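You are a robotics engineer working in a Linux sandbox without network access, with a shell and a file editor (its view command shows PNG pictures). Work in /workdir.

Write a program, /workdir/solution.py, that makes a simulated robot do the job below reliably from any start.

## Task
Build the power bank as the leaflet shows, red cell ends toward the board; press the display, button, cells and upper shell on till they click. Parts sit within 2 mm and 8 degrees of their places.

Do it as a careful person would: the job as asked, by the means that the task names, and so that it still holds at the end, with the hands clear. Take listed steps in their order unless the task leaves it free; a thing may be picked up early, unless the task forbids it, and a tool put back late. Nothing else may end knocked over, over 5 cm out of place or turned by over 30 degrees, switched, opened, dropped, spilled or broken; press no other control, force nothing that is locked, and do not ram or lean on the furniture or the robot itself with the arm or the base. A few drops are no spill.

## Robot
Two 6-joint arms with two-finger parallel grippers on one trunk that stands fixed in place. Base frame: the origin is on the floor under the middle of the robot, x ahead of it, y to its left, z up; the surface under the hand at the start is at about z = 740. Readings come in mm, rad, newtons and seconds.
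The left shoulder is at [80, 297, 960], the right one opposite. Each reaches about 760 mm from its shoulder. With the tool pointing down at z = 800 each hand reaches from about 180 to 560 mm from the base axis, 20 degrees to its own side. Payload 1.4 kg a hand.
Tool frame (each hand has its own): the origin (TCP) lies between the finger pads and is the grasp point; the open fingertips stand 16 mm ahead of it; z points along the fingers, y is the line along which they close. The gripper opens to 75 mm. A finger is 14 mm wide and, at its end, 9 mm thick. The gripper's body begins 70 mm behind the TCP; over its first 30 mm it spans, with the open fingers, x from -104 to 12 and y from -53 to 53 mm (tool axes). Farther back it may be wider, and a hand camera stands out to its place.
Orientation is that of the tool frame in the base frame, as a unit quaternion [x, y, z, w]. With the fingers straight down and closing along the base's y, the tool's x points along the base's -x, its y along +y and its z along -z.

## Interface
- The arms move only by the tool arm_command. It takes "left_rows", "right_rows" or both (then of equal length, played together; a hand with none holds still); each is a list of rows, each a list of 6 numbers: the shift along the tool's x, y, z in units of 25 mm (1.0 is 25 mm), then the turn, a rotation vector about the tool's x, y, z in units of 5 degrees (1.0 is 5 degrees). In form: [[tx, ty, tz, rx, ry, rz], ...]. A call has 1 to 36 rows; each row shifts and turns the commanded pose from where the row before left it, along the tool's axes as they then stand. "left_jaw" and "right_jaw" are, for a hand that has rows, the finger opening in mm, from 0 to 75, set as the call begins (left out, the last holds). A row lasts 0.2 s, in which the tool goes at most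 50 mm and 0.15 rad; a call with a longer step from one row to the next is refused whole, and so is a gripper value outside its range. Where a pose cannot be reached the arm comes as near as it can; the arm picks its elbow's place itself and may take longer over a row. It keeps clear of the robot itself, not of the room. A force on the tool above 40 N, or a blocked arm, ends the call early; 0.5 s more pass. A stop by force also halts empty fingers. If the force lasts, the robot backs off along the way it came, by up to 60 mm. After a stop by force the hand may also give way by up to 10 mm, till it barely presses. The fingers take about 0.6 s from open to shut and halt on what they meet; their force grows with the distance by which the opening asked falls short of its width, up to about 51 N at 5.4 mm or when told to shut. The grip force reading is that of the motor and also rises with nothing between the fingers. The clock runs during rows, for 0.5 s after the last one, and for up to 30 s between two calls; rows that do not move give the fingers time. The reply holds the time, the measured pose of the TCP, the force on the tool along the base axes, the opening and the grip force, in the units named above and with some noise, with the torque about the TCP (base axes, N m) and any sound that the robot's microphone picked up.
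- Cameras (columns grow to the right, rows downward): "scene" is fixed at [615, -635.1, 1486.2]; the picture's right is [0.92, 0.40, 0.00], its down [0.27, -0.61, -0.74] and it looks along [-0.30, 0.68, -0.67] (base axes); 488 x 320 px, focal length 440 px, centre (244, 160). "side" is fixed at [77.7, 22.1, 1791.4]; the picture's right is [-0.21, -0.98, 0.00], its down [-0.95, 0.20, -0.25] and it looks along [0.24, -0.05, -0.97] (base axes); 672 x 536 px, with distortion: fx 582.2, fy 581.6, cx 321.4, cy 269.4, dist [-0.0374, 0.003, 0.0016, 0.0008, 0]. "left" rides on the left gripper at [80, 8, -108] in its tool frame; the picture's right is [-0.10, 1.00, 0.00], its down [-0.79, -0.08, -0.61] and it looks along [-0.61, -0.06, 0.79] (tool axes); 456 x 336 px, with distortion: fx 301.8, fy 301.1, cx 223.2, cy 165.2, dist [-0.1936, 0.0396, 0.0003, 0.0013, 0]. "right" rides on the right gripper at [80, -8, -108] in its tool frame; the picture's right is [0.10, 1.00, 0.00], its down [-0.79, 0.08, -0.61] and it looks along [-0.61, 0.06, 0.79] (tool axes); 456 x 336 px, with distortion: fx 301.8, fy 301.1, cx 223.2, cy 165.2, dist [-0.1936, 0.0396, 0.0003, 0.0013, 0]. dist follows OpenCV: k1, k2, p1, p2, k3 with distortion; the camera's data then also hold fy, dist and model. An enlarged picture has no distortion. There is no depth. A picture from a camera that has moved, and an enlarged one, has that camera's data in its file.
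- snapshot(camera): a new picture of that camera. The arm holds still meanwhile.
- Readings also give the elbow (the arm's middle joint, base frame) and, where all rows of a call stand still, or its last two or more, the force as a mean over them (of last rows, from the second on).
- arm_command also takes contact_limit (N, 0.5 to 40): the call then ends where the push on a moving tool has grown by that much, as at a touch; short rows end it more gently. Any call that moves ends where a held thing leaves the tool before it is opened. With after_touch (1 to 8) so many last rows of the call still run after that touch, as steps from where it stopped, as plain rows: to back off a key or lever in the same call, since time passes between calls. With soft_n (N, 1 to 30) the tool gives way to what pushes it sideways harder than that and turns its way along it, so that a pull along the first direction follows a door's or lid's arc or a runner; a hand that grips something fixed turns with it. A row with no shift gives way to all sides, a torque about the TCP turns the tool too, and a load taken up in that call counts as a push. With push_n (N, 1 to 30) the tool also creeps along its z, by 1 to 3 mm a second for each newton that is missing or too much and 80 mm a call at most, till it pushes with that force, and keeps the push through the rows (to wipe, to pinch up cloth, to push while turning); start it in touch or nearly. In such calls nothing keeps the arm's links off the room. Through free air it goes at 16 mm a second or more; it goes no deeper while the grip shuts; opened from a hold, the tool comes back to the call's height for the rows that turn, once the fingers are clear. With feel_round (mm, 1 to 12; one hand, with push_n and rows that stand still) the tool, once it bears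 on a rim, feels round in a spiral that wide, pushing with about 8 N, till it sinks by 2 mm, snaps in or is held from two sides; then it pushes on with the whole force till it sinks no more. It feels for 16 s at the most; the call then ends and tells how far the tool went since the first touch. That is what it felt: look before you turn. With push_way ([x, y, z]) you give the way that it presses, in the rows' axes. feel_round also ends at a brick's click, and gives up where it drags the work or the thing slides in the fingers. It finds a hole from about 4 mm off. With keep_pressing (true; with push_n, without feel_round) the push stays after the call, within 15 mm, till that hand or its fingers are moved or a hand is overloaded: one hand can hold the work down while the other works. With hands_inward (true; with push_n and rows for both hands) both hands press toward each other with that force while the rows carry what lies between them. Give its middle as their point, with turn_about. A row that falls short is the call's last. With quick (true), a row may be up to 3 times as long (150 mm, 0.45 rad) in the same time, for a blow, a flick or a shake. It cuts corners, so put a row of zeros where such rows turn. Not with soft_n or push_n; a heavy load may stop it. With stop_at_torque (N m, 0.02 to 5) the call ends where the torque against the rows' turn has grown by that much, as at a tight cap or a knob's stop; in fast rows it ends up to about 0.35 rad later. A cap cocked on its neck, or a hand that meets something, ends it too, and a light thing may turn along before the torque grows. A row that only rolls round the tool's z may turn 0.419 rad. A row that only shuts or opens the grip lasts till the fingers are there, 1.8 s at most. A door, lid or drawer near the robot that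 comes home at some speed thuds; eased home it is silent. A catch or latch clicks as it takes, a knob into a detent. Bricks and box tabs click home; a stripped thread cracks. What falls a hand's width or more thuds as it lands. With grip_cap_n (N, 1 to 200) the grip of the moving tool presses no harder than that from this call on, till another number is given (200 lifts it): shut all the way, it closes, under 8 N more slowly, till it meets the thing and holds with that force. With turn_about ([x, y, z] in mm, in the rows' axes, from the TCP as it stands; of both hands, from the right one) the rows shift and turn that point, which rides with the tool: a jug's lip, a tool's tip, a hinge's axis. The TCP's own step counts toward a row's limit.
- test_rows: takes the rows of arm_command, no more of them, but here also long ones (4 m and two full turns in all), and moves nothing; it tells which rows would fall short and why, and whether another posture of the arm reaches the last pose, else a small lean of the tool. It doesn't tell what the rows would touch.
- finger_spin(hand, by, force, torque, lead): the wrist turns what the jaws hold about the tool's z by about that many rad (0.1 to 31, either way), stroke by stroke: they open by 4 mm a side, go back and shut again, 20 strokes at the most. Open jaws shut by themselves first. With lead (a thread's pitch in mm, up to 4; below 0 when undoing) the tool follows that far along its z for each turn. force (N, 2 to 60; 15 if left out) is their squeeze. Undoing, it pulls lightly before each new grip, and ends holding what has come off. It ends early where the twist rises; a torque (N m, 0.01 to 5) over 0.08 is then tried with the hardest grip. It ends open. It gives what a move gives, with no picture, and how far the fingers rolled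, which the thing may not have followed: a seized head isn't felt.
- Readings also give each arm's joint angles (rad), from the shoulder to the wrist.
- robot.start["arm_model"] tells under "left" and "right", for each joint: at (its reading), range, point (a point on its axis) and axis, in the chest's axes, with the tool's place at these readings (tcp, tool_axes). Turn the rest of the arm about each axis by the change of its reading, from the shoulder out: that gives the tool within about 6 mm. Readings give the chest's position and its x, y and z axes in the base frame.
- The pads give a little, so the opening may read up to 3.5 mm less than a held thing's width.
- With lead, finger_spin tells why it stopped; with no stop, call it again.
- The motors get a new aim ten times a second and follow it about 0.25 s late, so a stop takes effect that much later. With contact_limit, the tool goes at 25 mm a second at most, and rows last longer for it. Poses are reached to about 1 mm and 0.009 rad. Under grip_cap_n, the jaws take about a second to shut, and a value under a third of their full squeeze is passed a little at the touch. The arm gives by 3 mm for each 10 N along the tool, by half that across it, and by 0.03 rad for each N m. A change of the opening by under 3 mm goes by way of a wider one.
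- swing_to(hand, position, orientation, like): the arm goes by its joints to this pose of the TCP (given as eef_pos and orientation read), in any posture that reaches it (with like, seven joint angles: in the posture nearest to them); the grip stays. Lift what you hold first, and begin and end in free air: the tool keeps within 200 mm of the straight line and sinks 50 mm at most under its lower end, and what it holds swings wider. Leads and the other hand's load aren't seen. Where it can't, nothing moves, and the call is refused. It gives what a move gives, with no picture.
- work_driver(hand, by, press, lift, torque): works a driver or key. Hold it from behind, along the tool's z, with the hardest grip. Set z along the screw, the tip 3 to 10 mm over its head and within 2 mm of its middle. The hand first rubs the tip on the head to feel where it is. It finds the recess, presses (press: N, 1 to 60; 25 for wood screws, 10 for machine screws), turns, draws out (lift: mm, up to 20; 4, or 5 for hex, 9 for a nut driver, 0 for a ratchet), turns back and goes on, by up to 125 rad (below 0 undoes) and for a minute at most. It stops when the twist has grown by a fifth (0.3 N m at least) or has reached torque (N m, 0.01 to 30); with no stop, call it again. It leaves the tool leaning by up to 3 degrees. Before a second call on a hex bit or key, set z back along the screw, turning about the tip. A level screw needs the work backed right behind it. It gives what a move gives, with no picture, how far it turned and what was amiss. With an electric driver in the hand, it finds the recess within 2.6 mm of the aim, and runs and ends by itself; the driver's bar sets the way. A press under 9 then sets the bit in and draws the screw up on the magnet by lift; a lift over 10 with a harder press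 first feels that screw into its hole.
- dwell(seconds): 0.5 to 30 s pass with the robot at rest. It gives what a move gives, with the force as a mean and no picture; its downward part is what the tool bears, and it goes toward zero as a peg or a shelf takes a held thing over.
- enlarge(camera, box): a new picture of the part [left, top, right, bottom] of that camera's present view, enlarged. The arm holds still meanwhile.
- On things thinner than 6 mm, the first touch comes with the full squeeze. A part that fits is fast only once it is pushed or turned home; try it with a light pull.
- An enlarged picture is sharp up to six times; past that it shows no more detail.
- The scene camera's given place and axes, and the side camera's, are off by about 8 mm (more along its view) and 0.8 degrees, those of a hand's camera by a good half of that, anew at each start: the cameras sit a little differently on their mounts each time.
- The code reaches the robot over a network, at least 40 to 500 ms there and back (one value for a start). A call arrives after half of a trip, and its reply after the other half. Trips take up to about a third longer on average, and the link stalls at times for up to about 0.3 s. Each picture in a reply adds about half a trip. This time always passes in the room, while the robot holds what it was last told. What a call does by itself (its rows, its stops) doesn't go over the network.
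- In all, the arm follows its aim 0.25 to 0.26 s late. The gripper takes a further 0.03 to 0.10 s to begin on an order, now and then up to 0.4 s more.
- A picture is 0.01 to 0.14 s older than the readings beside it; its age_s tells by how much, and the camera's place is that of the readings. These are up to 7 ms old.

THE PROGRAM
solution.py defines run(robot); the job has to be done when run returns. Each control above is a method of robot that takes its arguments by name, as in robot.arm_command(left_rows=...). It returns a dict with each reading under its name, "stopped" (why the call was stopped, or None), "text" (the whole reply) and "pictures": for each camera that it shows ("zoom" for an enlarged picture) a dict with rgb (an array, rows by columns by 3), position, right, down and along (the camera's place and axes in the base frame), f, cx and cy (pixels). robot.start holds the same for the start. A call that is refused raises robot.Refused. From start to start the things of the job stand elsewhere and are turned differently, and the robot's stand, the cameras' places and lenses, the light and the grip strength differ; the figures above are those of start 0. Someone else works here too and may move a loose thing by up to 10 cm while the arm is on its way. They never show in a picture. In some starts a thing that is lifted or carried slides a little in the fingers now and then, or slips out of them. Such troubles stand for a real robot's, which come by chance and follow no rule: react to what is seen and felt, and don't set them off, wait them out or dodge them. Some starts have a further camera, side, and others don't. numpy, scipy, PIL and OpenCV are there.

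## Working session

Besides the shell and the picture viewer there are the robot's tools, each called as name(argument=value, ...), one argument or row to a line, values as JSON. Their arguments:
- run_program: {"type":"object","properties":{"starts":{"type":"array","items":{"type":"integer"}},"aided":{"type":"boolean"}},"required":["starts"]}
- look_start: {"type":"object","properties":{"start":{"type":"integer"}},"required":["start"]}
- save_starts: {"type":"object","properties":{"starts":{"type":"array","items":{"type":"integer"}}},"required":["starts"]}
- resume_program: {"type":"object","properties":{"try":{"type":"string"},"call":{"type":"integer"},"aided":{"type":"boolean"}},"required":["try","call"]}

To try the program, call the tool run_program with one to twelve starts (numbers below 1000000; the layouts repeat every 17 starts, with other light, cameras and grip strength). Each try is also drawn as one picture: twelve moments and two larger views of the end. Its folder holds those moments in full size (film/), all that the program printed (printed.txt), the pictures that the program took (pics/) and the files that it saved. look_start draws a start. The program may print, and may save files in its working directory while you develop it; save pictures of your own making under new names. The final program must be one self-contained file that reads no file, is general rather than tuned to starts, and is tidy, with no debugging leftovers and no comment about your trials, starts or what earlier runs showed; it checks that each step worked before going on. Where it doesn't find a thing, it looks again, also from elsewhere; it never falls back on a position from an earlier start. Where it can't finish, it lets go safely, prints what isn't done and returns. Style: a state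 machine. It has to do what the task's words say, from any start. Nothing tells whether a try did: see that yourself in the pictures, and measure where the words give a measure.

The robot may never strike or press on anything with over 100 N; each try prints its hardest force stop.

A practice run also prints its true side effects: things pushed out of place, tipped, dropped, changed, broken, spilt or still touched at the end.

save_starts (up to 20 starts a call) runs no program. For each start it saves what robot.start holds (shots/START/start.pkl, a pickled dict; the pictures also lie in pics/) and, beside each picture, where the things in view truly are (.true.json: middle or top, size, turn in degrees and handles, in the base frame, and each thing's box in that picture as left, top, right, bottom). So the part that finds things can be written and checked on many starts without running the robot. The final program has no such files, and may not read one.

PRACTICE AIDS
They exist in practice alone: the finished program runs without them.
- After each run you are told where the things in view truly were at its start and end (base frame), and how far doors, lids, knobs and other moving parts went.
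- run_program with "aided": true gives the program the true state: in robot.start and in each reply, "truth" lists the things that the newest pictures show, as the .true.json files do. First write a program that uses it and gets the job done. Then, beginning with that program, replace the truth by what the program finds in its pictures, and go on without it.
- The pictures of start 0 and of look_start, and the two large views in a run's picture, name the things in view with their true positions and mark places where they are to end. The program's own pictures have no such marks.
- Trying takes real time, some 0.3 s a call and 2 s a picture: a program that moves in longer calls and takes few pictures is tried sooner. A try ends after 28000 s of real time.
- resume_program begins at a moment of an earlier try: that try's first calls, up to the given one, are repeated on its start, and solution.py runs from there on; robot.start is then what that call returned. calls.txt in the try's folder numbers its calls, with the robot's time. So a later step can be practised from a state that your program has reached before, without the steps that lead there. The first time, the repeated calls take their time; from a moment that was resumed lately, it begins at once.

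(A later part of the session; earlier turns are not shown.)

```bash
cd /workdir && cat src/25_palette.py src/30_vision.py src/40_belief.py
```

```text
# For each colour, the blobs of tones in which it shows: share, middle, and the lower triangle of its spread's root.
# Tones are relative to that of the lit bench. Glossy colours mirror the bench and the mat.
PALETTE = {
    BENCH: [(0.62, (-0.23, -0.01, -0.01), (0.224, 0.003, 0.020, 0.006, 0.004, 0.022)),
            (0.38, (-0.66, -0.01, -0.03), (0.256, -0.003, 0.021, 0.005, 0.005, 0.032))],
    MAT: [(0.67, (0.01, -0.71, 0.39), (0.208, -0.011, 0.062, -0.004, -0.001, 0.022)),
          (0.33, (-0.49, -0.65, 0.41), (0.247, -0.006, 0.083, 0.007, -0.013, 0.037))],
    WHITE: [(0.50, (-0.01, 0.18, 0.10), (0.250, -0.001, 0.020, 0.014, -0.001, 0.025)),
            (0.40, (-0.46, 0.19, 0.07), (0.322, -0.003, 0.021, 0.011, -0.004, 0.027)),
            (0.09, (-0.38, 0.03, 0.00), (0.212, 0.017, 0.083, -0.015, -0.092, 0.074))],
    BLACK: [(0.54, (-1.27, 0.17, 0.11), (0.301, -0.001, 0.024, 0.013, -0.004, 0.030)),
            (0.28, (-1.43, 0.05, 0.03), (0.319, 0.008, 0.050, -0.002, 0.020, 0.033)),
            (0.19, (-1.62, -0.05, 0.20), (0.293, -0.035, 0.117, 0.018, -0.055, 0.042))],
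    GREY: [(0.75, (-0.66, 0.15, 0.16), (0.248, 0.000, 0.018, 0.005, -0.002, 0.021)),
           (0.25, (-1.17, 0.14, 0.11), (0.232, 0.001, 0.039, 0.005, 0.006, 0.028))],
    METAL: [(0.34, (-0.23, 0.19, 0.08), (0.344, -0.004, 0.026, 0.015, -0.009, 0.034)),
            (0.28, (-0.45, 0.02, -0.05), (0.255, 0.001, 0.032, 0.005, 0.013, 0.025)),
            (0.19, (-0.25, -0.51, 0.33), (0.198, -0.006, 0.080, 0.001, -0.010, 0.020)),
            (0.19, (-0.40, 0.04, 0.12), (0.261, 0.016, 0.127, 0.016, -0.066, 0.080))],
    YELLOW: [(0.65, (0.02, 0.33, -1.11), (0.282, -0.013, 0.037, 0.016, -0.098, 0.237)),
             (0.35, (-0.55, 0.26, -0.83), (0.301, 0.017, 0.069, -0.085, -0.184, 0.168))],
    RED: [(0.47, (-0.29, 1.11, 0.05), (0.330, 0.030, 0.164, 0.018, -0.013, 0.046)),
          (0.39, (-0.02, 1.40, 0.00), (0.233, 0.017, 0.061, 0.007, -0.011, 0.034)),
          (0.14, (-0.45, 1.19, 0.25), (0.324, 0.117, 0.120, -0.042, -0.031, 0.040))],
    PURPLE: [(0.48, (-0.22, 0.44, 0.88), (0.217, 0.003, 0.029, 0.004, 0.017, 0.033)),
             (0.32, (-0.62, 0.38, 0.74), (0.398, -0.001, 0.051, 0.016, 0.073, 0.053)),
             (0.20, (-0.56, 0.25, 0.64), (0.261, 0.014, 0.090, 0.027, -0.015, 0.230))],
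    BLUE: [(0.52, (-0.14, -0.51, 0.81), (0.311, 0.011, 0.036, -0.002, -0.011, 0.024)),
           (0.48, (0.02, -0.41, 0.76), (0.264, -0.032, 0.069, 0.005, -0.026, 0.025))],
    GREEN: [(0.55, (-0.78, -0.33, -0.19), (0.349, 0.059, 0.183, 0.038, 0.084, 0.033)),
            (0.45, (-0.56, -0.77, -0.36), (0.236, -0.013, 0.117, -0.002, 0.031, 0.025))],
    FINGER: [(0.74, (-1.20, 0.13, 0.08), (0.222, -0.005, 0.036, 0.008, 0.003, 0.037)),
             (0.26, (-1.10, 0.01, 0.18), (0.208, -0.002, 0.082, 0.012, -0.043, 0.044))],
}


# ---------------------------------------------------------------------------
# Pictures: colours, edges and the fitting of shapes
# ---------------------------------------------------------------------------

TONE_LOW, TONE_HIGH, TONE_STEPS = np.array([-3.0, -1.8, -2.4]), np.array([0.7, 1.8, 1.8]), np.array([25, 181, 211])


def tones(rgb):
    """Brightness and two colour ratios, all as logarithms."""
    logs = np.log(rgb + np.float32(10))
    return np.stack([np.log(rgb.max(-1) + np.float32(10)),
                     logs[..., 0] - logs[..., 1], logs[..., 2] - logs[..., 1]], -1)


def colour_table():
    """For each step of tone, how likely it is to be each colour."""
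    grid = np.stack(np.meshgrid(*map(np.linspace, TONE_LOW, TONE_HIGH, TONE_STEPS), indexing="ij"), -1).reshape(-1, 3)
    table = np.zeros((len(COLOURS), len(grid)), np.float32)
    for colour, blobs in PALETTE.items():
        for share, middle, triangle in blobs:
            root = np.zeros((3, 3))
            root[np.tril_indices(3)] = triangle
            far = (((grid - middle) @ np.linalg.inv(root).T) ** 2).sum(1)
            table[colour] += share / np.linalg.det(root) * (1 + far / 5) ** -4
    table **= 0.7
    table /= table.sum(0) + 0.2
    table[BACKGROUND] = table[BENCH] + table[MAT]
    return table


SUITS = colour_table()
USUAL_BENCH_TONE = (5.15, -0.18, -0.16)


def bench_tone(rgb):
    """The tone of the lit bench in a picture, or None where too little of it shows."""
    tone = tones(rgb[::2, ::2].astype(np.float32)).reshape(-1, 3)
    tone = tone[(np.abs(tone[:, 1] + 0.19) < 0.13) & (np.abs(tone[:, 2] + 0.16) < 0.12) & (tone[:, 0] > 4.3)]
    if len(tone) < 1500:
        return None
    lit = tone[tone[:, 0] >= np.median(tone[:, 0])]
    return np.median(lit, 0)


class Picture:
    """An undistorted picture. `eye` is the camera's pose in the frame in which shapes are placed."""

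    def __init__(self, data, balance, eye=np.eye(4)):
        self.f, self.centre = data["f"], np.array([data["cx"], data["cy"]])
        self.rgb = cv2.GaussianBlur(np.asarray(data["rgb"], np.float32), (0, 0), 0.6)
        self.size = np.array(self.rgb.shape[1::-1])
        self.eye = eye
        self.tone = tones(self.rgb) - np.float32(balance)
        steps = np.rint((self.tone - TONE_LOW) / (TONE_HIGH - TONE_LOW) * (TONE_STEPS - 1)).astype(np.int32)
        self.index = np.ravel_multi_index(tuple(np.moveaxis(steps, -1, 0)), TONE_STEPS, mode="clip").astype(np.int32)

    def project(self, points):
        local = apply(inv(self.eye), points)
        return self.centre + self.f * local[..., :2] / np.maximum(local[..., 2:], 1.0)

    def rays(self, pixels):
        pixels = np.atleast_2d(pixels)
        return np.c_[(pixels - self.centre) / self.f, np.ones(len(pixels))] @ self.eye[:3, :3].T

    def onto_plane(self, pixels, height):
        rays = self.rays(pixels)
        return self.eye[:3, 3] + rays * ((height - self.eye[2, 3]) / rays[:, 2:])

    def scale(self, point):
        """Pixels to the mm at a point."""
        return self.f / max(apply(inv(self.eye), point)[2], 20)

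    def holds(self, pixels, margin=0):
        return ((pixels >= margin) & (pixels <= self.size - 1 - margin)).all(-1)

    def suits(self, colour, pixels=None):
        if pixels is None:
            return SUITS[colour][self.index]
        u, v = np.moveaxis(np.clip(np.rint(pixels), 0, self.size - 1).astype(int), -1, 0)
        return SUITS[colour, self.index[v, u]]

    def render(self, scene, pixels):
        """Depth, colour, shape and solid seen at these pixels, for a scene of (shape, pose) pairs."""
        rays = self.rays(pixels)
        depth, colour = np.full(len(rays), np.inf), np.full(len(rays), BACKGROUND)
        owner, solid = np.full(len(rays), -1), np.full(len(rays), -1)
        for number, (shape, T) in enumerate(scene):
            far, which = shape.cast(apply(inv(T), self.eye[:3, 3]), rays @ T[:3, :3])
            nearer = far < depth
            depth[nearer], colour[nearer] = far[nearer], shape.colour[which[nearer]]
            owner[nearer], solid[nearer] = number, which[nearer]
        return depth, colour, owner, solid

    def covered(self, scene, margin):
        """The pixels that a scene covers, with so many more about them."""
        pixels = np.stack(np.meshgrid(*(np.arange(0.5, n, 2) for n in self.size)), -1)
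        owner = self.render(scene, pixels.reshape(-1, 2))[2].reshape(pixels.shape[:2])
        return cv2.resize(cv2.dilate(np.uint8(owner >= 0), np.ones((margin | 1,) * 2)), tuple(self.size)) > 0


@dataclass
class Outline:
    """Points on a shape's visible colour edges in one picture."""
    points: np.ndarray      # in the shape's frame
    pixels: np.ndarray
    normals: np.ndarray     # in the picture, from the inner colour to the outer
    inner: np.ndarray
    outer: np.ndarray
    edges: np.ndarray
    places: np.ndarray


def find_outline(picture, shape, T, others=(), spacing=5.0, most=500):
    edges = shape.outline(apply(inv(T), picture.eye[:3, 3]))
    ends = shape.points[edges[:, :2]]
    ahead = apply(inv(picture.eye) @ T, ends)[..., 2].min(1) > 20
    edges, ends = edges[ahead], ends[ahead]
    tips = picture.project(apply(T, ends))
    along = tips[:, 1] - tips[:, 0]
    lengths = np.linalg.norm(along, axis=1) + 1e-9
    total = np.r_[0, np.cumsum(lengths)]
    marks = np.arange(spacing / 2, total[-1], spacing)
    which = np.searchsorted(total, marks) - 1
    places = (marks - total[which]) / lengths[which]
    points = ends[which, 0] + places[:, None] * (ends[which, 1] - ends[which, 0])
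    pixels = picture.project(apply(T, points))
    keep = np.flatnonzero(picture.holds(pixels, 3))
    keep = keep[::max(1, len(keep) // (3 * most))]
    which, places, points, pixels = which[keep], places[keep], points[keep], pixels[keep]
    normals = (along / lengths[:, None])[which][:, ::-1] * (1, -1)
    sides = np.vstack([pixels - 0.6 * normals, pixels + 0.6 * normals])
    depth, colour, owner, solid = (a.reshape(2, -1) for a in picture.render([(shape, T), *others], sides))
    own_depth = apply(inv(picture.eye) @ T, points)[:, 2]
    own = (owner == 0) & (solid == edges[which, 4])
    flip = own[1].astype(int)
    rows = np.arange(len(points))
    inner, outer = colour[flip, rows], colour[1 - flip, rows]
    keep = ((own[0] != own[1]) & (inner != outer) & (inner < HOLE) & (outer < HOLE)
            & (depth[1 - flip, rows] > own_depth - 1.5 * own_depth / picture.f - 1.0))
    normals = normals * (1 - 2 * flip)[:, None]
    return Outline(*(a[keep] for a in (points, pixels, normals, inner, outer, edges[which, :2], places)))


def find_edges(picture, outline, reach):
    """Seeks each outline point's edge along its normal: the offsets in pixels and how clear they are, 0 to 1."""
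    side = 4
    steps = np.arange(-reach - side, reach + side + 1)
    line = (outline.pixels[:, None] + steps[:, None] * outline.normals[:, None]).astype(np.float32)
    across = (outline.normals[:, None, ::-1] * (1, -1)).astype(np.float32)
    rgb = sum(cv2.remap(picture.rgb, line + k * across, None, cv2.INTER_LINEAR, borderMode=cv2.BORDER_REPLICATE)
              for k in (-1.5, 0, 1.5)) / 3
    inner, outer = picture.suits(outline.inner[:, None], line), picture.suits(outline.outer[:, None], line)
    n = len(steps)

    def mean(values, offsets):
        return sum(values[:, side + k:n - side + k] for k in offsets) / len(offsets)

    share = 1 / (inner + outer + 0.01)
    before, after = mean(inner * share, (-4, -3, -2)), mean(outer * share, (2, 3, 4))
    slope = np.linalg.norm(rgb[:, 2:] - rgb[:, :-2], axis=2)[:, side - 2:n - side]
    left, middle, right = slope[:, :-2], slope[:, 1:-1], slope[:, 2:]
    contrast = middle / (middle + 4 + 0.05 * mean(rgb.max(2), (0,)))
    clarity = before * after * contrast * (middle >= left) * (middle >= right)
    best = (clarity * (1 - 0.35 * (steps[side:-side] / reach) ** 2)).argmax(1)
    rows = np.arange(len(best))
    left, middle, right = left[rows, best], middle[rows, best], right[rows, best]
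    return best - reach + 0.5 * (right - left) / np.maximum(2 * middle - left - right, 1e-3), clarity[rows, best]


def edge_slopes(picture, T, outline):
    """How each outline point moves along its normal, in pixels, with a twist of the shape."""
    to_camera = inv(picture.eye) @ T
    local = apply(to_camera, outline.points)
    lean = -(outline.normals * local[:, :2]).sum(1) / local[:, 2]
    push = (np.c_[outline.normals, lean] * (picture.f / local[:, 2:])) @ to_camera[:3, :3]
    return np.c_[push, np.cross(outline.points, push)], picture.f / local[:, 2]


@dataclass
class Fit:
    """A shape's pose, with the cost of a twist t away from it: t @ information @ t / 2 - pull @ t."""
    T: np.ndarray
    support: float = 0.0    # the share of the expected outline that was found
    count: int = 0          # outline points found
    information: np.ndarray = None
    pull: np.ndarray = None


def fit_shape(picture, shape, T, prior, spread, others=(), reaches=(10, 6, 3, 2)):
    """Moves a shape from T till its outline lies on the picture's edges, as far as `spread` about `prior` allows."""
    stiffness = np.linalg.inv(spread + 1e-10 * np.eye(6))
    for reach in reaches:
        outline = find_outline(picture, shape, T, others)
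        if len(outline.points) < 6:
            return Fit(T)
        offsets, clarity = find_edges(picture, outline, reach)
        slopes, scale = edge_slopes(picture, T, outline)
        noise = np.hypot(0.45, 0.06 * scale)
        weight = np.clip(clarity / 0.4, 0, 1) ** 2 / (3 * noise) ** 2
        stray, step = twist(inv(prior) @ T), np.zeros(6)
        for width in np.geomspace(max(reach, 2), max(reach / 3, 1), 5):
            robust = weight / (1 + ((offsets - slopes @ step) / (width * noise / 0.6)) ** 2) ** 2
            information = slopes.T @ (slopes * robust[:, None])
            step = np.linalg.solve(information + stiffness, slopes.T @ (robust * offsets) - stiffness @ stray)
        T = T @ untwist(step)
    left = offsets - slopes @ step
    good = (np.abs(left) < 2.2 * noise) & (clarity > 0.15)
    middle = outline.points.mean(0)
    sight = middle - apply(inv(T), picture.eye[:3, 3])
    lever = np.vstack([np.cross(middle, np.eye(3)).T, np.eye(3)])
    flaw = 0.004 ** 2 * lever @ lever.T
    flaw[:3, :3] += 0.08 ** 2 * np.eye(3) + 0.005 ** 2 * np.outer(sight, sight)
    damping = np.linalg.inv(np.eye(6) + information @ flaw)
    return Fit(T, float(good.mean()), int(good.sum()), damping @ information, damping @ slopes.T @ (robust * left))


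def slide_shape(picture, shape, T, others=(), reach=40):
    """A shape's pose, moved across the picture to where its outline best parts its colours."""
    outline = find_outline(picture, shape, T, others, most=80)
    if len(outline.points) < 8:
        return T
    keep = slice(None, None, max(1, len(outline.points) // 120))
    pixels, normals, inner, outer = (a[keep] for a in (outline.pixels, outline.normals, outline.inner, outline.outer))
    best = np.zeros(2)
    for stride in (max(reach / 10, 1.5), 1.0):
        steps = np.arange(-reach, reach + 0.1, stride)
        shifts = best + np.stack(np.meshgrid(steps, steps), -1).reshape(-1, 2)
        scores = 0
        for way, wanted, unwanted in ((-1, inner, outer), (1, outer, inner)):
            probes = pixels + way * (1.5 + stride * 0.7) * normals + shifts[:, None]
            yes, no = picture.suits(wanted, probes), picture.suits(unwanted, probes)
            scores = scores + (picture.holds(probes) * (yes - no) / (yes + no + 0.02)).mean(1) / 2
        best, reach = shifts[(scores - 1e-4 * np.abs(shifts).sum(1)).argmax()], math.ceil(stride)
    middle = apply(T, outline.points.mean(0))
    before, after = picture.rays(picture.project(middle) + np.array([(0, 0), best]))
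    eye = picture.eye[:3, 3]
    return shift(*eye) @ pose(rotation=rotation_onto(before, after)) @ shift(*-eye) @ T


# ---------------------------------------------------------------------------
# What is known, and how well: one Kalman filter for the arms' faults and the things' poses
# ---------------------------------------------------------------------------

@dataclass(eq=False)
class Node:
    """A vector or a pose, and its rows in the filter."""
    value: np.ndarray
    span: slice


def nudged(value, step):
    return value @ untwist(step) if value.ndim == 2 else value + step


def difference(a, b):
    return twist(inv(a) @ b) if a.ndim == 2 else b - a


class Belief:
    def __init__(self):
        self.nodes, self.cov = [], np.zeros((0, 0))

    def add(self, value, sigma):
        node = Node(value, slice(len(self.cov), len(self.cov) + len(sigma)))
        self.nodes.append(node)
        self.cov = block_diag(self.cov, np.diag(np.square(sigma)))
        return node

    def loosen(self, node, spread, keep=1.0):
        """Adds to a node's doubts, given as sigmas or as a covariance, and keeps a share of the old ones."""
        self.cov[node.span] *= keep
        self.cov[:, node.span] *= keep
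        self.cov[node.span, node.span] += spread if np.ndim(spread) == 2 else np.diag(np.square(spread))

    def slopes(self, function):
        """A function of the nodes: its value, and how that changes with each row of the filter."""
        base, small = function(), 1e-5
        slopes = np.zeros((len(difference(base, base)), len(self.cov)))
        for node in self.nodes:
            value, size = node.value, node.span.stop - node.span.start
            node.value = nudged(value, small * np.sqrt(np.arange(1, size + 1)))
            if not np.array_equal(function(), base):
                for row, step in enumerate(small * np.eye(size), node.span.start):
                    node.value = nudged(value, step)
                    slopes[:, row] = difference(base, function()) / small
            node.value = value
        return base, slopes

    def spread(self, function):
        slopes = self.slopes(function)[1]
        return slopes @ self.cov @ slopes.T

    def assign(self, node, function):
        """Gives a node the value of a function of the nodes, with all its doubts."""
        node.value, slopes = self.slopes(function)
        change = np.eye(len(self.cov))
        change[node.span] = slopes
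        self.cov = change @ self.cov @ change.T

    def observe(self, error, information, pull=0.0):
        """Takes in that the vector e = error() costs e @ information @ e / 2 - pull @ e."""
        before, step = [node.value for node in self.nodes], np.zeros(len(self.cov))
        for _ in range(3):
            value, slopes = self.slopes(error)
            shared = self.cov @ slopes.T
            gain = shared @ np.linalg.inv(np.eye(len(value)) + information @ slopes @ shared)
            step = gain @ (pull - information @ (value - slopes @ step))
            for node, old in zip(self.nodes, before):
                node.value = nudged(old, step[node.span])
        self.cov -= gain @ information @ shared.T
        self.cov = (self.cov + self.cov.T) / 2
```

```bash
cd /workdir && cat src/50_arm.py src/60_world.py
```

```text
# ---------------------------------------------------------------------------
# The arms. Joints: azimuth, shoulder, elbow, wrist pitch, wrist tilt, roll
# ---------------------------------------------------------------------------

SHOULDER = np.array([60.0, 300.0, 960.0])
SHOULDER_OUT, UPPER_ARM, FOREARM, FOREARM_BEND, WRIST_LINK = 20.0, 264.0, 252.2, 0.2402, 74.0
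WRIST_IN_TOOL = np.array([-44.05, 0.0, -166.3])
JOINT_LOW = np.array([-2.4, -1.45, 0.5, -1.45, -1.4, -1.95])
JOINT_HIGH = np.array([2.4, 1.95, 2.95, 1.45, 1.4, 1.95])
JOINT_DRAG = np.array([0, 0.013, 0.010, 0.010, 0, 0])
DITHER = np.array([0.02, 0, 0, 0, 0.035, 0.04])
PLAY = np.array([1.2, 1.2, 1.2, 0.005, 0.005, 0.005])
SETTLE_DROP = 25.0
CLEAR_HEIGHT = 870.0
OPEN = 75.0


def hand_pose(position, yaw=0.0, lean=0.0):
    """Fingers down and the camera toward the robot; a lean above zero points the fingers away from the camera."""
    return pose(position) @ turn(Z, yaw) @ turn(Y, math.pi - lean)


def tool_at(joints, sign):
    azimuth, shoulder, elbow, wrist, tilt, roll = joints.tolist()
    fore, pitch = shoulder + elbow - FOREARM_BEND, shoulder + elbow + wrist
    out = SHOULDER_OUT + UPPER_ARM * math.sin(shoulder) + FOREARM * math.sin(fore) + WRIST_LINK * math.sin(pitch)
    up = UPPER_ARM * math.cos(shoulder) + FOREARM * math.cos(fore) + WRIST_LINK * math.cos(pitch)
    axes = rot((0, 0, azimuth)) @ rot((0, pitch, 0)) @ rot((tilt, 0, 0)) @ rot((0, 0, roll))
    centre = SHOULDER * (1, sign, 1) + (out * math.cos(azimuth), out * math.sin(azimuth), up)
    return pose(centre - axes @ WRIST_IN_TOOL, axes)


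def joints_for(T, sign):
    """The joints that bring the tool to a pose, or as near as the stretched arm comes; for one pose or many."""
    x, z = T[..., :3, 0], T[..., :3, 2]
    centre = T[..., :3, 3] + T[..., :3, :3] @ WRIST_IN_TOOL - SHOULDER * (1, sign, 1)
    azimuth = np.arctan2(centre[..., 1], centre[..., 0])
    c, s = np.cos(azimuth), np.sin(azimuth)
    pitch = np.arctan2(z[..., 0] * c + z[..., 1] * s, z[..., 2]) % (2 * math.pi)
    tilt = np.arcsin(np.clip(z[..., 0] * s - z[..., 1] * c, -1, 1))
    out = np.hypot(centre[..., 0], centre[..., 1]) - SHOULDER_OUT - WRIST_LINK * np.sin(pitch)
    up = centre[..., 2] - WRIST_LINK * np.cos(pitch)
    bend = np.arccos(np.clip((out ** 2 + up ** 2 - UPPER_ARM ** 2 - FOREARM ** 2) / (2 * UPPER_ARM * FOREARM), -1, 1))
    shoulder = np.arctan2(out, up) - np.arctan2(FOREARM * np.sin(bend), UPPER_ARM + FOREARM * np.cos(bend))
    elbow = bend + FOREARM_BEND
    unrolled = np.stack([np.cos(pitch) * c, np.cos(pitch) * s, -np.sin(pitch)], -1)
    roll = np.arctan2((np.cross(unrolled, x) * z).sum(-1), (unrolled * x).sum(-1))
    return np.stack([azimuth, shoulder, elbow, pitch - shoulder - elbow, tilt, roll], -1)


def camera_mount(sign):
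    position = np.array([80.0, 8.0 * sign, -108.0])
    along = unit(-4 * Z - position)
    right = unit(np.cross(along, Z))
    return pose(position, np.c_[right, np.cross(along, right), along])


def between(A, B, step=30.0, angle=0.12):
    """Poses on the straight way from A to B, B included."""
    way, swing = B[:3, 3] - A[:3, 3], rotvec(inv(A) @ B)
    count = max(1, math.ceil(max(np.linalg.norm(way) / step, np.linalg.norm(swing) / angle)))
    return [pose(A[:3, 3] + way * k / count, A[:3, :3] @ rot(swing * k / count)) for k in range(1, count + 1)]


class Blocked(Exception):
    """A move was stopped on its way."""


class Arm:
    """One arm with its hand camera. Its methods take true poses; `command` is what the robot has been told."""

    def __init__(self, robot, belief, side):
        self.robot, self.belief, self.side = robot, belief, side
        self.sign = 1 if side == "left" else -1
        self.lens = robot.start["pictures"][side]
        self.offsets = belief.add(np.zeros(6), [0.025, 0.025, 0.025, 0.04, 0.04, 0.045])
        self.sag = belief.add(np.zeros(4), [0.02, 0.02, 0.02, 0.03])
        self.play = belief.add(np.eye(4), PLAY)
        self.mount = belief.add(camera_mount(self.sign), [3.5, 3.5, 5, 0.005, 0.005, 0.005])
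        self.balance = self.trim = self.joints = None
        self.clicked = self.knows_fingers = False
        self.take(robot.start)
        self.command = tool_at(self.joints, self.sign)

    def take(self, reply):
        """Takes in a reply's readings. The farther the arm has gone, the less holds of what was known of its play."""
        a = reply[self.side + "_joint angles"]
        joints = np.array([-self.sign * a[0], a[1], a[3], a[4], self.sign * (math.pi / 2 - a[5]), -self.sign * a[6]])
        if self.joints is not None:
            keep = math.exp(-np.linalg.norm((joints - self.joints) * (4, 4, 3, 2, 2, 1)))
            self.play.value = untwist(keep * twist(self.play.value))
            self.belief.loosen(self.play, PLAY * math.sqrt(1.08 - keep ** 2), keep)
        self.joints, self.width, self.push = joints, reply[self.side + "_width"], reply[self.side + "_force"][2]
        self.listen(reply)

    def listen(self, reply):
        heard = " ".join(line for line in reply["text"].splitlines() if line.startswith("heard"))
        self.clicked |= "snap" in heard or "click" in heard

    def bend(self, joints):
        """By how much the true joints differ from their readings."""
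        _, shoulder, elbow, wrist, tilt, _ = joints.tolist()
        hand = 0.5 * math.sin(shoulder + elbow + wrist)
        fore = hand + 0.85 * math.sin(shoulder + elbow - FOREARM_BEND) - 0.7
        levers = np.array([fore + 0.9 * math.sin(shoulder) - 0.5, fore, hand, 0.3 * math.sin(tilt)])
        return self.offsets.value + np.r_[0, self.sag.value * levers, 0]

    def pose(self):
        return tool_at(self.joints + self.bend(self.joints), self.sign) @ self.play.value

    def eye(self):
        return self.pose() @ self.mount.value

    def drag(self, T):
        """By how much friction holds each joint back while the tool sinks."""
        return JOINT_DRAG * np.tanh((joints_for(shift(z=-1) @ T, self.sign) - joints_for(T, self.sign)) / 4e-4)

    def aim(self, T, sinking=0, extra=0.0):
        """The command that brings the tool to a true pose while it sinks (1), rises (-1) or travels (0)."""
        joints = joints_for(T, self.sign)
        trim = -self.bend(joints) if self.trim is None else self.trim
        joints = joints + trim + sinking * self.drag(T) + extra
        return tool_at(np.clip(joints, JOINT_LOW - 0.04, JOINT_HIGH + 0.04), self.sign)

    def retrim(self, gain=1.0):
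        """After sinking, learns how far the command has to lie from where the tool is to be."""
        here = self.pose()
        trim = joints_for(self.command, self.sign) - joints_for(here, self.sign) - self.drag(here)
        self.trim = trim if self.trim is None else self.trim + gain * (trim - self.trim)

    def send(self, commands, **options):
        steps = []
        for T in commands:
            steps += between(steps[-1] if steps else self.command, T, 40, 0.145)
        for first in range(0, len(steps), 36):
            rows = []
            for T in steps[first:first + 36]:
                rows.append((twist(inv(self.command) @ T) / np.repeat([25, 5 * DEG], 3)).tolist())
                self.command = T
            reply = self.robot.arm_command(**{self.side + "_rows": rows}, **options)
            self.take(reply)
            if reply["stopped"] or "out of reach" in reply["text"]:
                raise Blocked(f"the {self.side} arm was stopped: {reply['stopped'] or 'out of reach'}")

    def swing(self, T):
        """Goes to a pose in free air by the joints; the command is then known exactly again."""
        self.command = self.aim(T)
        self.take(self.robot.swing_to(hand=self.side, position=self.command[:3, 3].tolist(),
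                                      orientation=Rotation.from_matrix(self.command[:3, :3]).as_quat().tolist()))

    def back_off(self):
        """After a stop, at which the robot has changed its command: rises clear and finds the command again."""
        self.command = tool_at(self.joints, self.sign)
        rise = np.clip(CLEAR_HEIGHT - self.pose()[2, 3], 0, 60)
        with contextlib.suppress(Blocked):
            self.send([shift(z=rise * share) @ self.command for share in (0.1, 0.3, 0.6, 1, 1)])
        self.swing(self.pose())

    def settle(self, T):
        """Comes down onto a pose, swaying less and less, so that friction leaves the arm alike each time."""
        rests = 1 - np.arange(25) / 24
        sways = [self.aim(shift(z=SETTLE_DROP * rest) @ T, 1, DITHER * rest * (-1) ** (k // 2))
                 for k, rest in enumerate(rests)]
        self.send(sways + sways[-1:])

    def move_down(self, depth, step=2.5):
        """Goes on straight down from a settled pose, or, for a depth below zero, straight up."""
        here, way = self.pose(), math.copysign(1, depth)
        start = joints_for(self.command, self.sign) - joints_for(self.aim(here, 1), self.sign)
        path = [self.aim(T, way, start) for T in [here] + between(here, shift(z=-depth) @ here, step)]
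        self.send(path + path[-1:])

    def lower_to(self, height):
        """Goes down till the tool is at this height or something holds it back; gives the mm that are left."""
        top, sent = self.pose()[2, 3], 0.0
        while (left := self.pose()[2, 3] - height) > 0.8 and sent - (top - height - left) < 6:
            step = left - 2.5 if left > 6 else max(left, 1.5)
            self.move_down(step)
            sent += step
        return left

    def press(self, force, lowest):
        """Pushes down till a click is heard, the force is reached or the tool has sunk too far; then eases off."""
        start, command = self.pose(), self.command
        for depth in np.arange(3, 3 * force, 3):
            if self.clicked or self.push > force or self.pose()[2, 3] < lowest:
                break
            self.send([shift(z=-depth) @ command] * 2)
        extra = joints_for(command, self.sign) - joints_for(self.aim(start, 1), self.sign)
        self.send(between(self.command, self.aim(self.pose(), 0, extra), 8))

    def jaws(self, width, force=200):
        self.send([self.command], **{self.side + "_jaw": float(np.clip(width, 0, OPEN))}, grip_cap_n=force)

    def picture(self, points=None, margin=0.0):
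        """A new picture, enlarged so far that it just shows these points and so many mm about them."""
        size = np.array(np.shape(self.lens["rgb"])[1::-1], float)
        middle, share = size / 2, 1.0
        if points is not None:
            local = apply(inv(self.eye()), points)
            flat = np.clip(local[:, :2] / np.maximum(local[:, 2:], 20), -1, 1)
            square = (flat ** 2).sum(1, keepdims=True)
            k1, k2 = self.lens.get("dist", np.zeros(2))[:2]
            pixels = (self.lens["cx"], self.lens["cy"]) + self.lens["f"] * flat * (1 + k1 * square + k2 * square ** 2)
            pad = margin * self.lens["f"] / max(np.median(local[:, 2]), 20)
            low, high = np.clip(pixels.min(0) - pad, 0, size), np.clip(pixels.max(0) + pad, 0, size)
            share = np.clip(((high - low) / size).max(), 0.2, 1)
            middle = np.clip((low + high) / 2, size * share / 2, size * (1 - share / 2))
        frame = np.rint(np.r_[middle - size * share / 2, middle + size * share / 2]).astype(int)
        reply = self.robot.enlarge(camera=self.side, box=frame.tolist())
        self.listen(reply)
        data = reply["pictures"]["zoom"]
        if self.balance is None:
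            self.balance = bench_tone(data["rgb"])
        return Picture(data, USUAL_BENCH_TONE if self.balance is None else self.balance, self.eye())


# ---------------------------------------------------------------------------
# The things on the bench
# ---------------------------------------------------------------------------

BENCH_TOP, MAT_THICKNESS = 740.0, 3.0
FINGER_SHAPES = [Shape([(UNKNOWN, points) for _, points in finger_solids(0) if points[:, 1].mean() * sign > 0])
                 for sign in (1, -1)]
GRIPPER_BODY = Shape([box(UNKNOWN, (-104, 15), both(60), (-100, -58))])


def hand_shapes(arm):
    hand = arm.pose()
    return [(GRIPPER_BODY, hand)] + [(shape, hand @ shift(y=sign * arm.width / 2))
                                     for shape, sign in zip(FINGER_SHAPES, (1, -1))]


@dataclass
class Ground:
    """What a thing rests on: how far that rises over the bench, and the doubt in its height and its slope."""
    rise: float = 0.0
    mm: float = 0.3
    slope: float = 0.004


class Thing:
    """A part. Its node is its pose on the bench, or in the frame of the arm or the shell that carries it."""

    def __init__(self, kind, belief):
        self.kind, self.belief = kind, belief
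        self.node = belief.add(SAME, np.zeros(6))
        self.carrier = None
        self.known = False

    def pose(self):
        return self.node.value if self.carrier is None else self.carrier.pose() @ self.node.value

    def middle(self):
        return apply(self.pose(), self.kind.shape.middle)

    def points(self):
        return apply(self.pose(), self.kind.shape.points)

    def hand_to(self, carrier):
        self.belief.assign(self.node, self.pose if carrier is None else lambda: inv(carrier.pose()) @ self.pose())
        self.carrier = carrier

    def slack(self, mm, angle, off_plane=0.1):
        """The covariance of its sliding and turning so far between the pads or on the bench, and a share of it off them."""
        normal = self.node.value[1 if isinstance(self.carrier, Arm) else 2, :3]
        along = np.outer(normal, normal)
        plane, visible = np.eye(3) - along, np.diag([float(axis != self.kind.spin) for axis in range(3)])
        motion = block_diag(mm * (plane + off_plane * along), angle * visible @ (along + off_plane * plane))
        motion[:3] += np.cross(self.kind.shape.middle, motion[3:].T).T
        return motion @ motion.T

    def loosen(self, *amounts):
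        self.belief.loosen(self.node, self.slack(*amounts))

    def put(self, T, carrier=None, sigma=(20, 20, 20, 0.25, 0.25, 0.25)):
        """Forgets where it was and takes it to be about here."""
        self.carrier, self.known, self.node.value = carrier, True, T
        self.belief.loosen(self.node, sigma, keep=0)

    def rest(self, ground):
        """Takes in that it rests on some ground, but not in what is plainly seen to be otherwise."""
        face, points = self.kind.face_down(self.pose()), self.kind.shape.points
        foot = self.kind.shape.middle + face * ((points - self.kind.shape.middle) @ face).max()
        level = np.array([axis for axis in np.eye(3) if abs(axis @ face) < 0.5])
        sigma = np.array([ground.slope, ground.slope, ground.mm])
        if self.kind.spin is not None and not face[self.kind.spin]:
            sigma[:2][level[:, self.kind.spin] == 0] = 0.004

        def error():
            return np.r_[level @ self.pose()[2, :3], apply(self.pose(), foot)[2] - BENCH_TOP - ground.rise]

        odd = error() ** 2 > 9 * (self.belief.spread(error).diagonal() + sigma ** 2)
        self.belief.observe(error, np.diag(1 / (sigma ** 2 + odd * error() ** 2)))


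class World:
    def __init__(self, robot):
        self.belief = Belief()
        self.arms = [Arm(robot, self.belief, side) for side in ("left", "right")]
        self.things = [Thing(kind, self.belief) for kind in KINDS for _ in range(kind.number)]
        self.shell = self.things[0]
        self.seated = {}    # the things that sit in their seats, by the number of their step

    def riders(self, carrier):
        return [thing for thing in self.things if thing.known and thing.carrier is carrier]

    def loose(self, kind):
        return [thing for thing in self.things if thing.kind is kind and thing not in self.seated.values()]

    def whole_shape(self, thing):
        """A thing's shape, with all that sits in it."""
        added = [(colour, apply(rider.node.value, points)) for rider in self.seated.values() if rider.carrier is thing
                 for colour, points in rider.kind.solids]
        return Shape(thing.kind.solids + added) if added else thing.kind.shape

    def scene(self, arm, without=None):
        """What may hide a thing from an arm's camera, or show behind it."""
        gone = [without, *(self.seated.values() if without is self.shell or not self.shell.known else ())]
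        return hand_shapes(arm) + [(thing.kind.shape, thing.pose()) for thing in self.things
                                   if thing.known and thing not in gone]

    def take_in(self, arm, thing, picture, fit):
        back = inv(fit.T) @ picture.eye
        self.belief.observe(lambda: twist(back @ inv(arm.eye()) @ thing.pose()), fit.information, fit.pull)
        picture.eye = arm.eye()

    def find_fingers(self, arm, picture):
        """Learns from the fingers how the camera sits on the hand."""
        shape, picture.eye = Shape(finger_solids(arm.width)), arm.mount.value
        spread = self.belief.spread(lambda: inv(arm.mount.value))
        reach = picture.f / 130 * (1 + 2.5 * math.sqrt(spread[1, 1]))
        fit = fit_shape(picture, shape, slide_shape(picture, shape, SAME, (), reach), SAME, spread)
        if fit.support > 0.5:
            back = inv(fit.T) @ picture.eye
            self.belief.observe(lambda: twist(back @ inv(arm.mount.value)), fit.information, fit.pull)
        picture.eye = arm.eye()
        return fit.support > 0.5

    def doubt(self, arm, thing):
        """The covariance of a thing's pose as an arm's camera sees it."""
        return self.belief.spread(lambda: inv(arm.eye()) @ thing.pose())

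    def measure(self, arm, thing, picture, slack, veils=()):
        """Seeks a thing in a picture where it should be, then up to `slack` mm from there; tells whether it is found."""
        picture.eye = arm.eye()
        shape, T, others = self.whole_shape(thing), thing.pose(), [*self.scene(arm, thing), *veils]
        spread = self.doubt(arm, thing)

        def seek(mm):
            loose = spread + thing.slack(mm, min(mm / shape.reach, 0.2))
            reach = 2.5 * picture.scale(thing.middle()) * math.sqrt(loose.diagonal()[:3].max())
            return fit_shape(picture, shape, slide_shape(picture, shape, T, others, reach), T, loose, others)

        fit = seek(0.7)
        if fit.support < 0.85:
            fit = max((fit.support + 0.08, 0, fit), *((wide.support, 1, wide) for wide in [seek(slack / 2)]))[2]
        if fit.support < 0.5 or fit.count < 15:
            return False
        stray = twist(inv(T) @ fit.T)
        if stray @ np.linalg.solve(np.eye(6) + fit.information @ spread, fit.information @ stray) > 20:
            moved = np.linalg.norm(apply(fit.T, shape.middle) - apply(T, shape.middle))
            thing.loosen(0.3 + moved, 0.005 + np.linalg.norm(stray[3:]))
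        self.take_in(arm, thing, picture, fit)
        return True

    def see(self, arm, thing, slack=6.0, points=None):
        """Measures a thing in a new picture of it, or of these points."""
        margin = 3 + slack + 2 * math.sqrt(self.doubt(arm, thing).diagonal()[:3].max())
        return self.measure(arm, thing, arm.picture(thing.points() if points is None else points, margin), slack)

    def seat_error(self, arm, thing, seat):
        """How far from its seat a part shows, in mm across the line of sight; endless where it does not show there."""
        shape = thing.kind.shape
        veil = Shape([box(UNKNOWN, *zip(shape.low - 2, shape.high + 2))])
        thing.put(seat, self.shell, np.zeros(6))
        picture = arm.picture(thing.points(), 26)
        if not self.measure(arm, self.shell, picture, 6, [(veil, thing.pose())]):
            return math.inf
        T, others, scale = thing.pose(), self.scene(arm, thing), picture.scale(thing.middle())
        fits = [fit_shape(picture, shape, start, T, thing.slack(mm, 0.03 * mm, 1), others)
                for start, mm in ((T, 1.2), (slide_shape(picture, shape, T, others, 7 * scale), 4))]
        fit = fits[fits[1].support > fits[0].support + 0.1]
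        thing.loosen(3, 0.1, 1)
        if fit.support < 0.45:
            return math.inf
        self.take_in(arm, thing, picture, fit)
        moved = picture.project(apply(fit.T, shape.points)) - picture.project(apply(T, shape.points))
        return float(np.linalg.norm(moved, axis=1).max() / scale)
```

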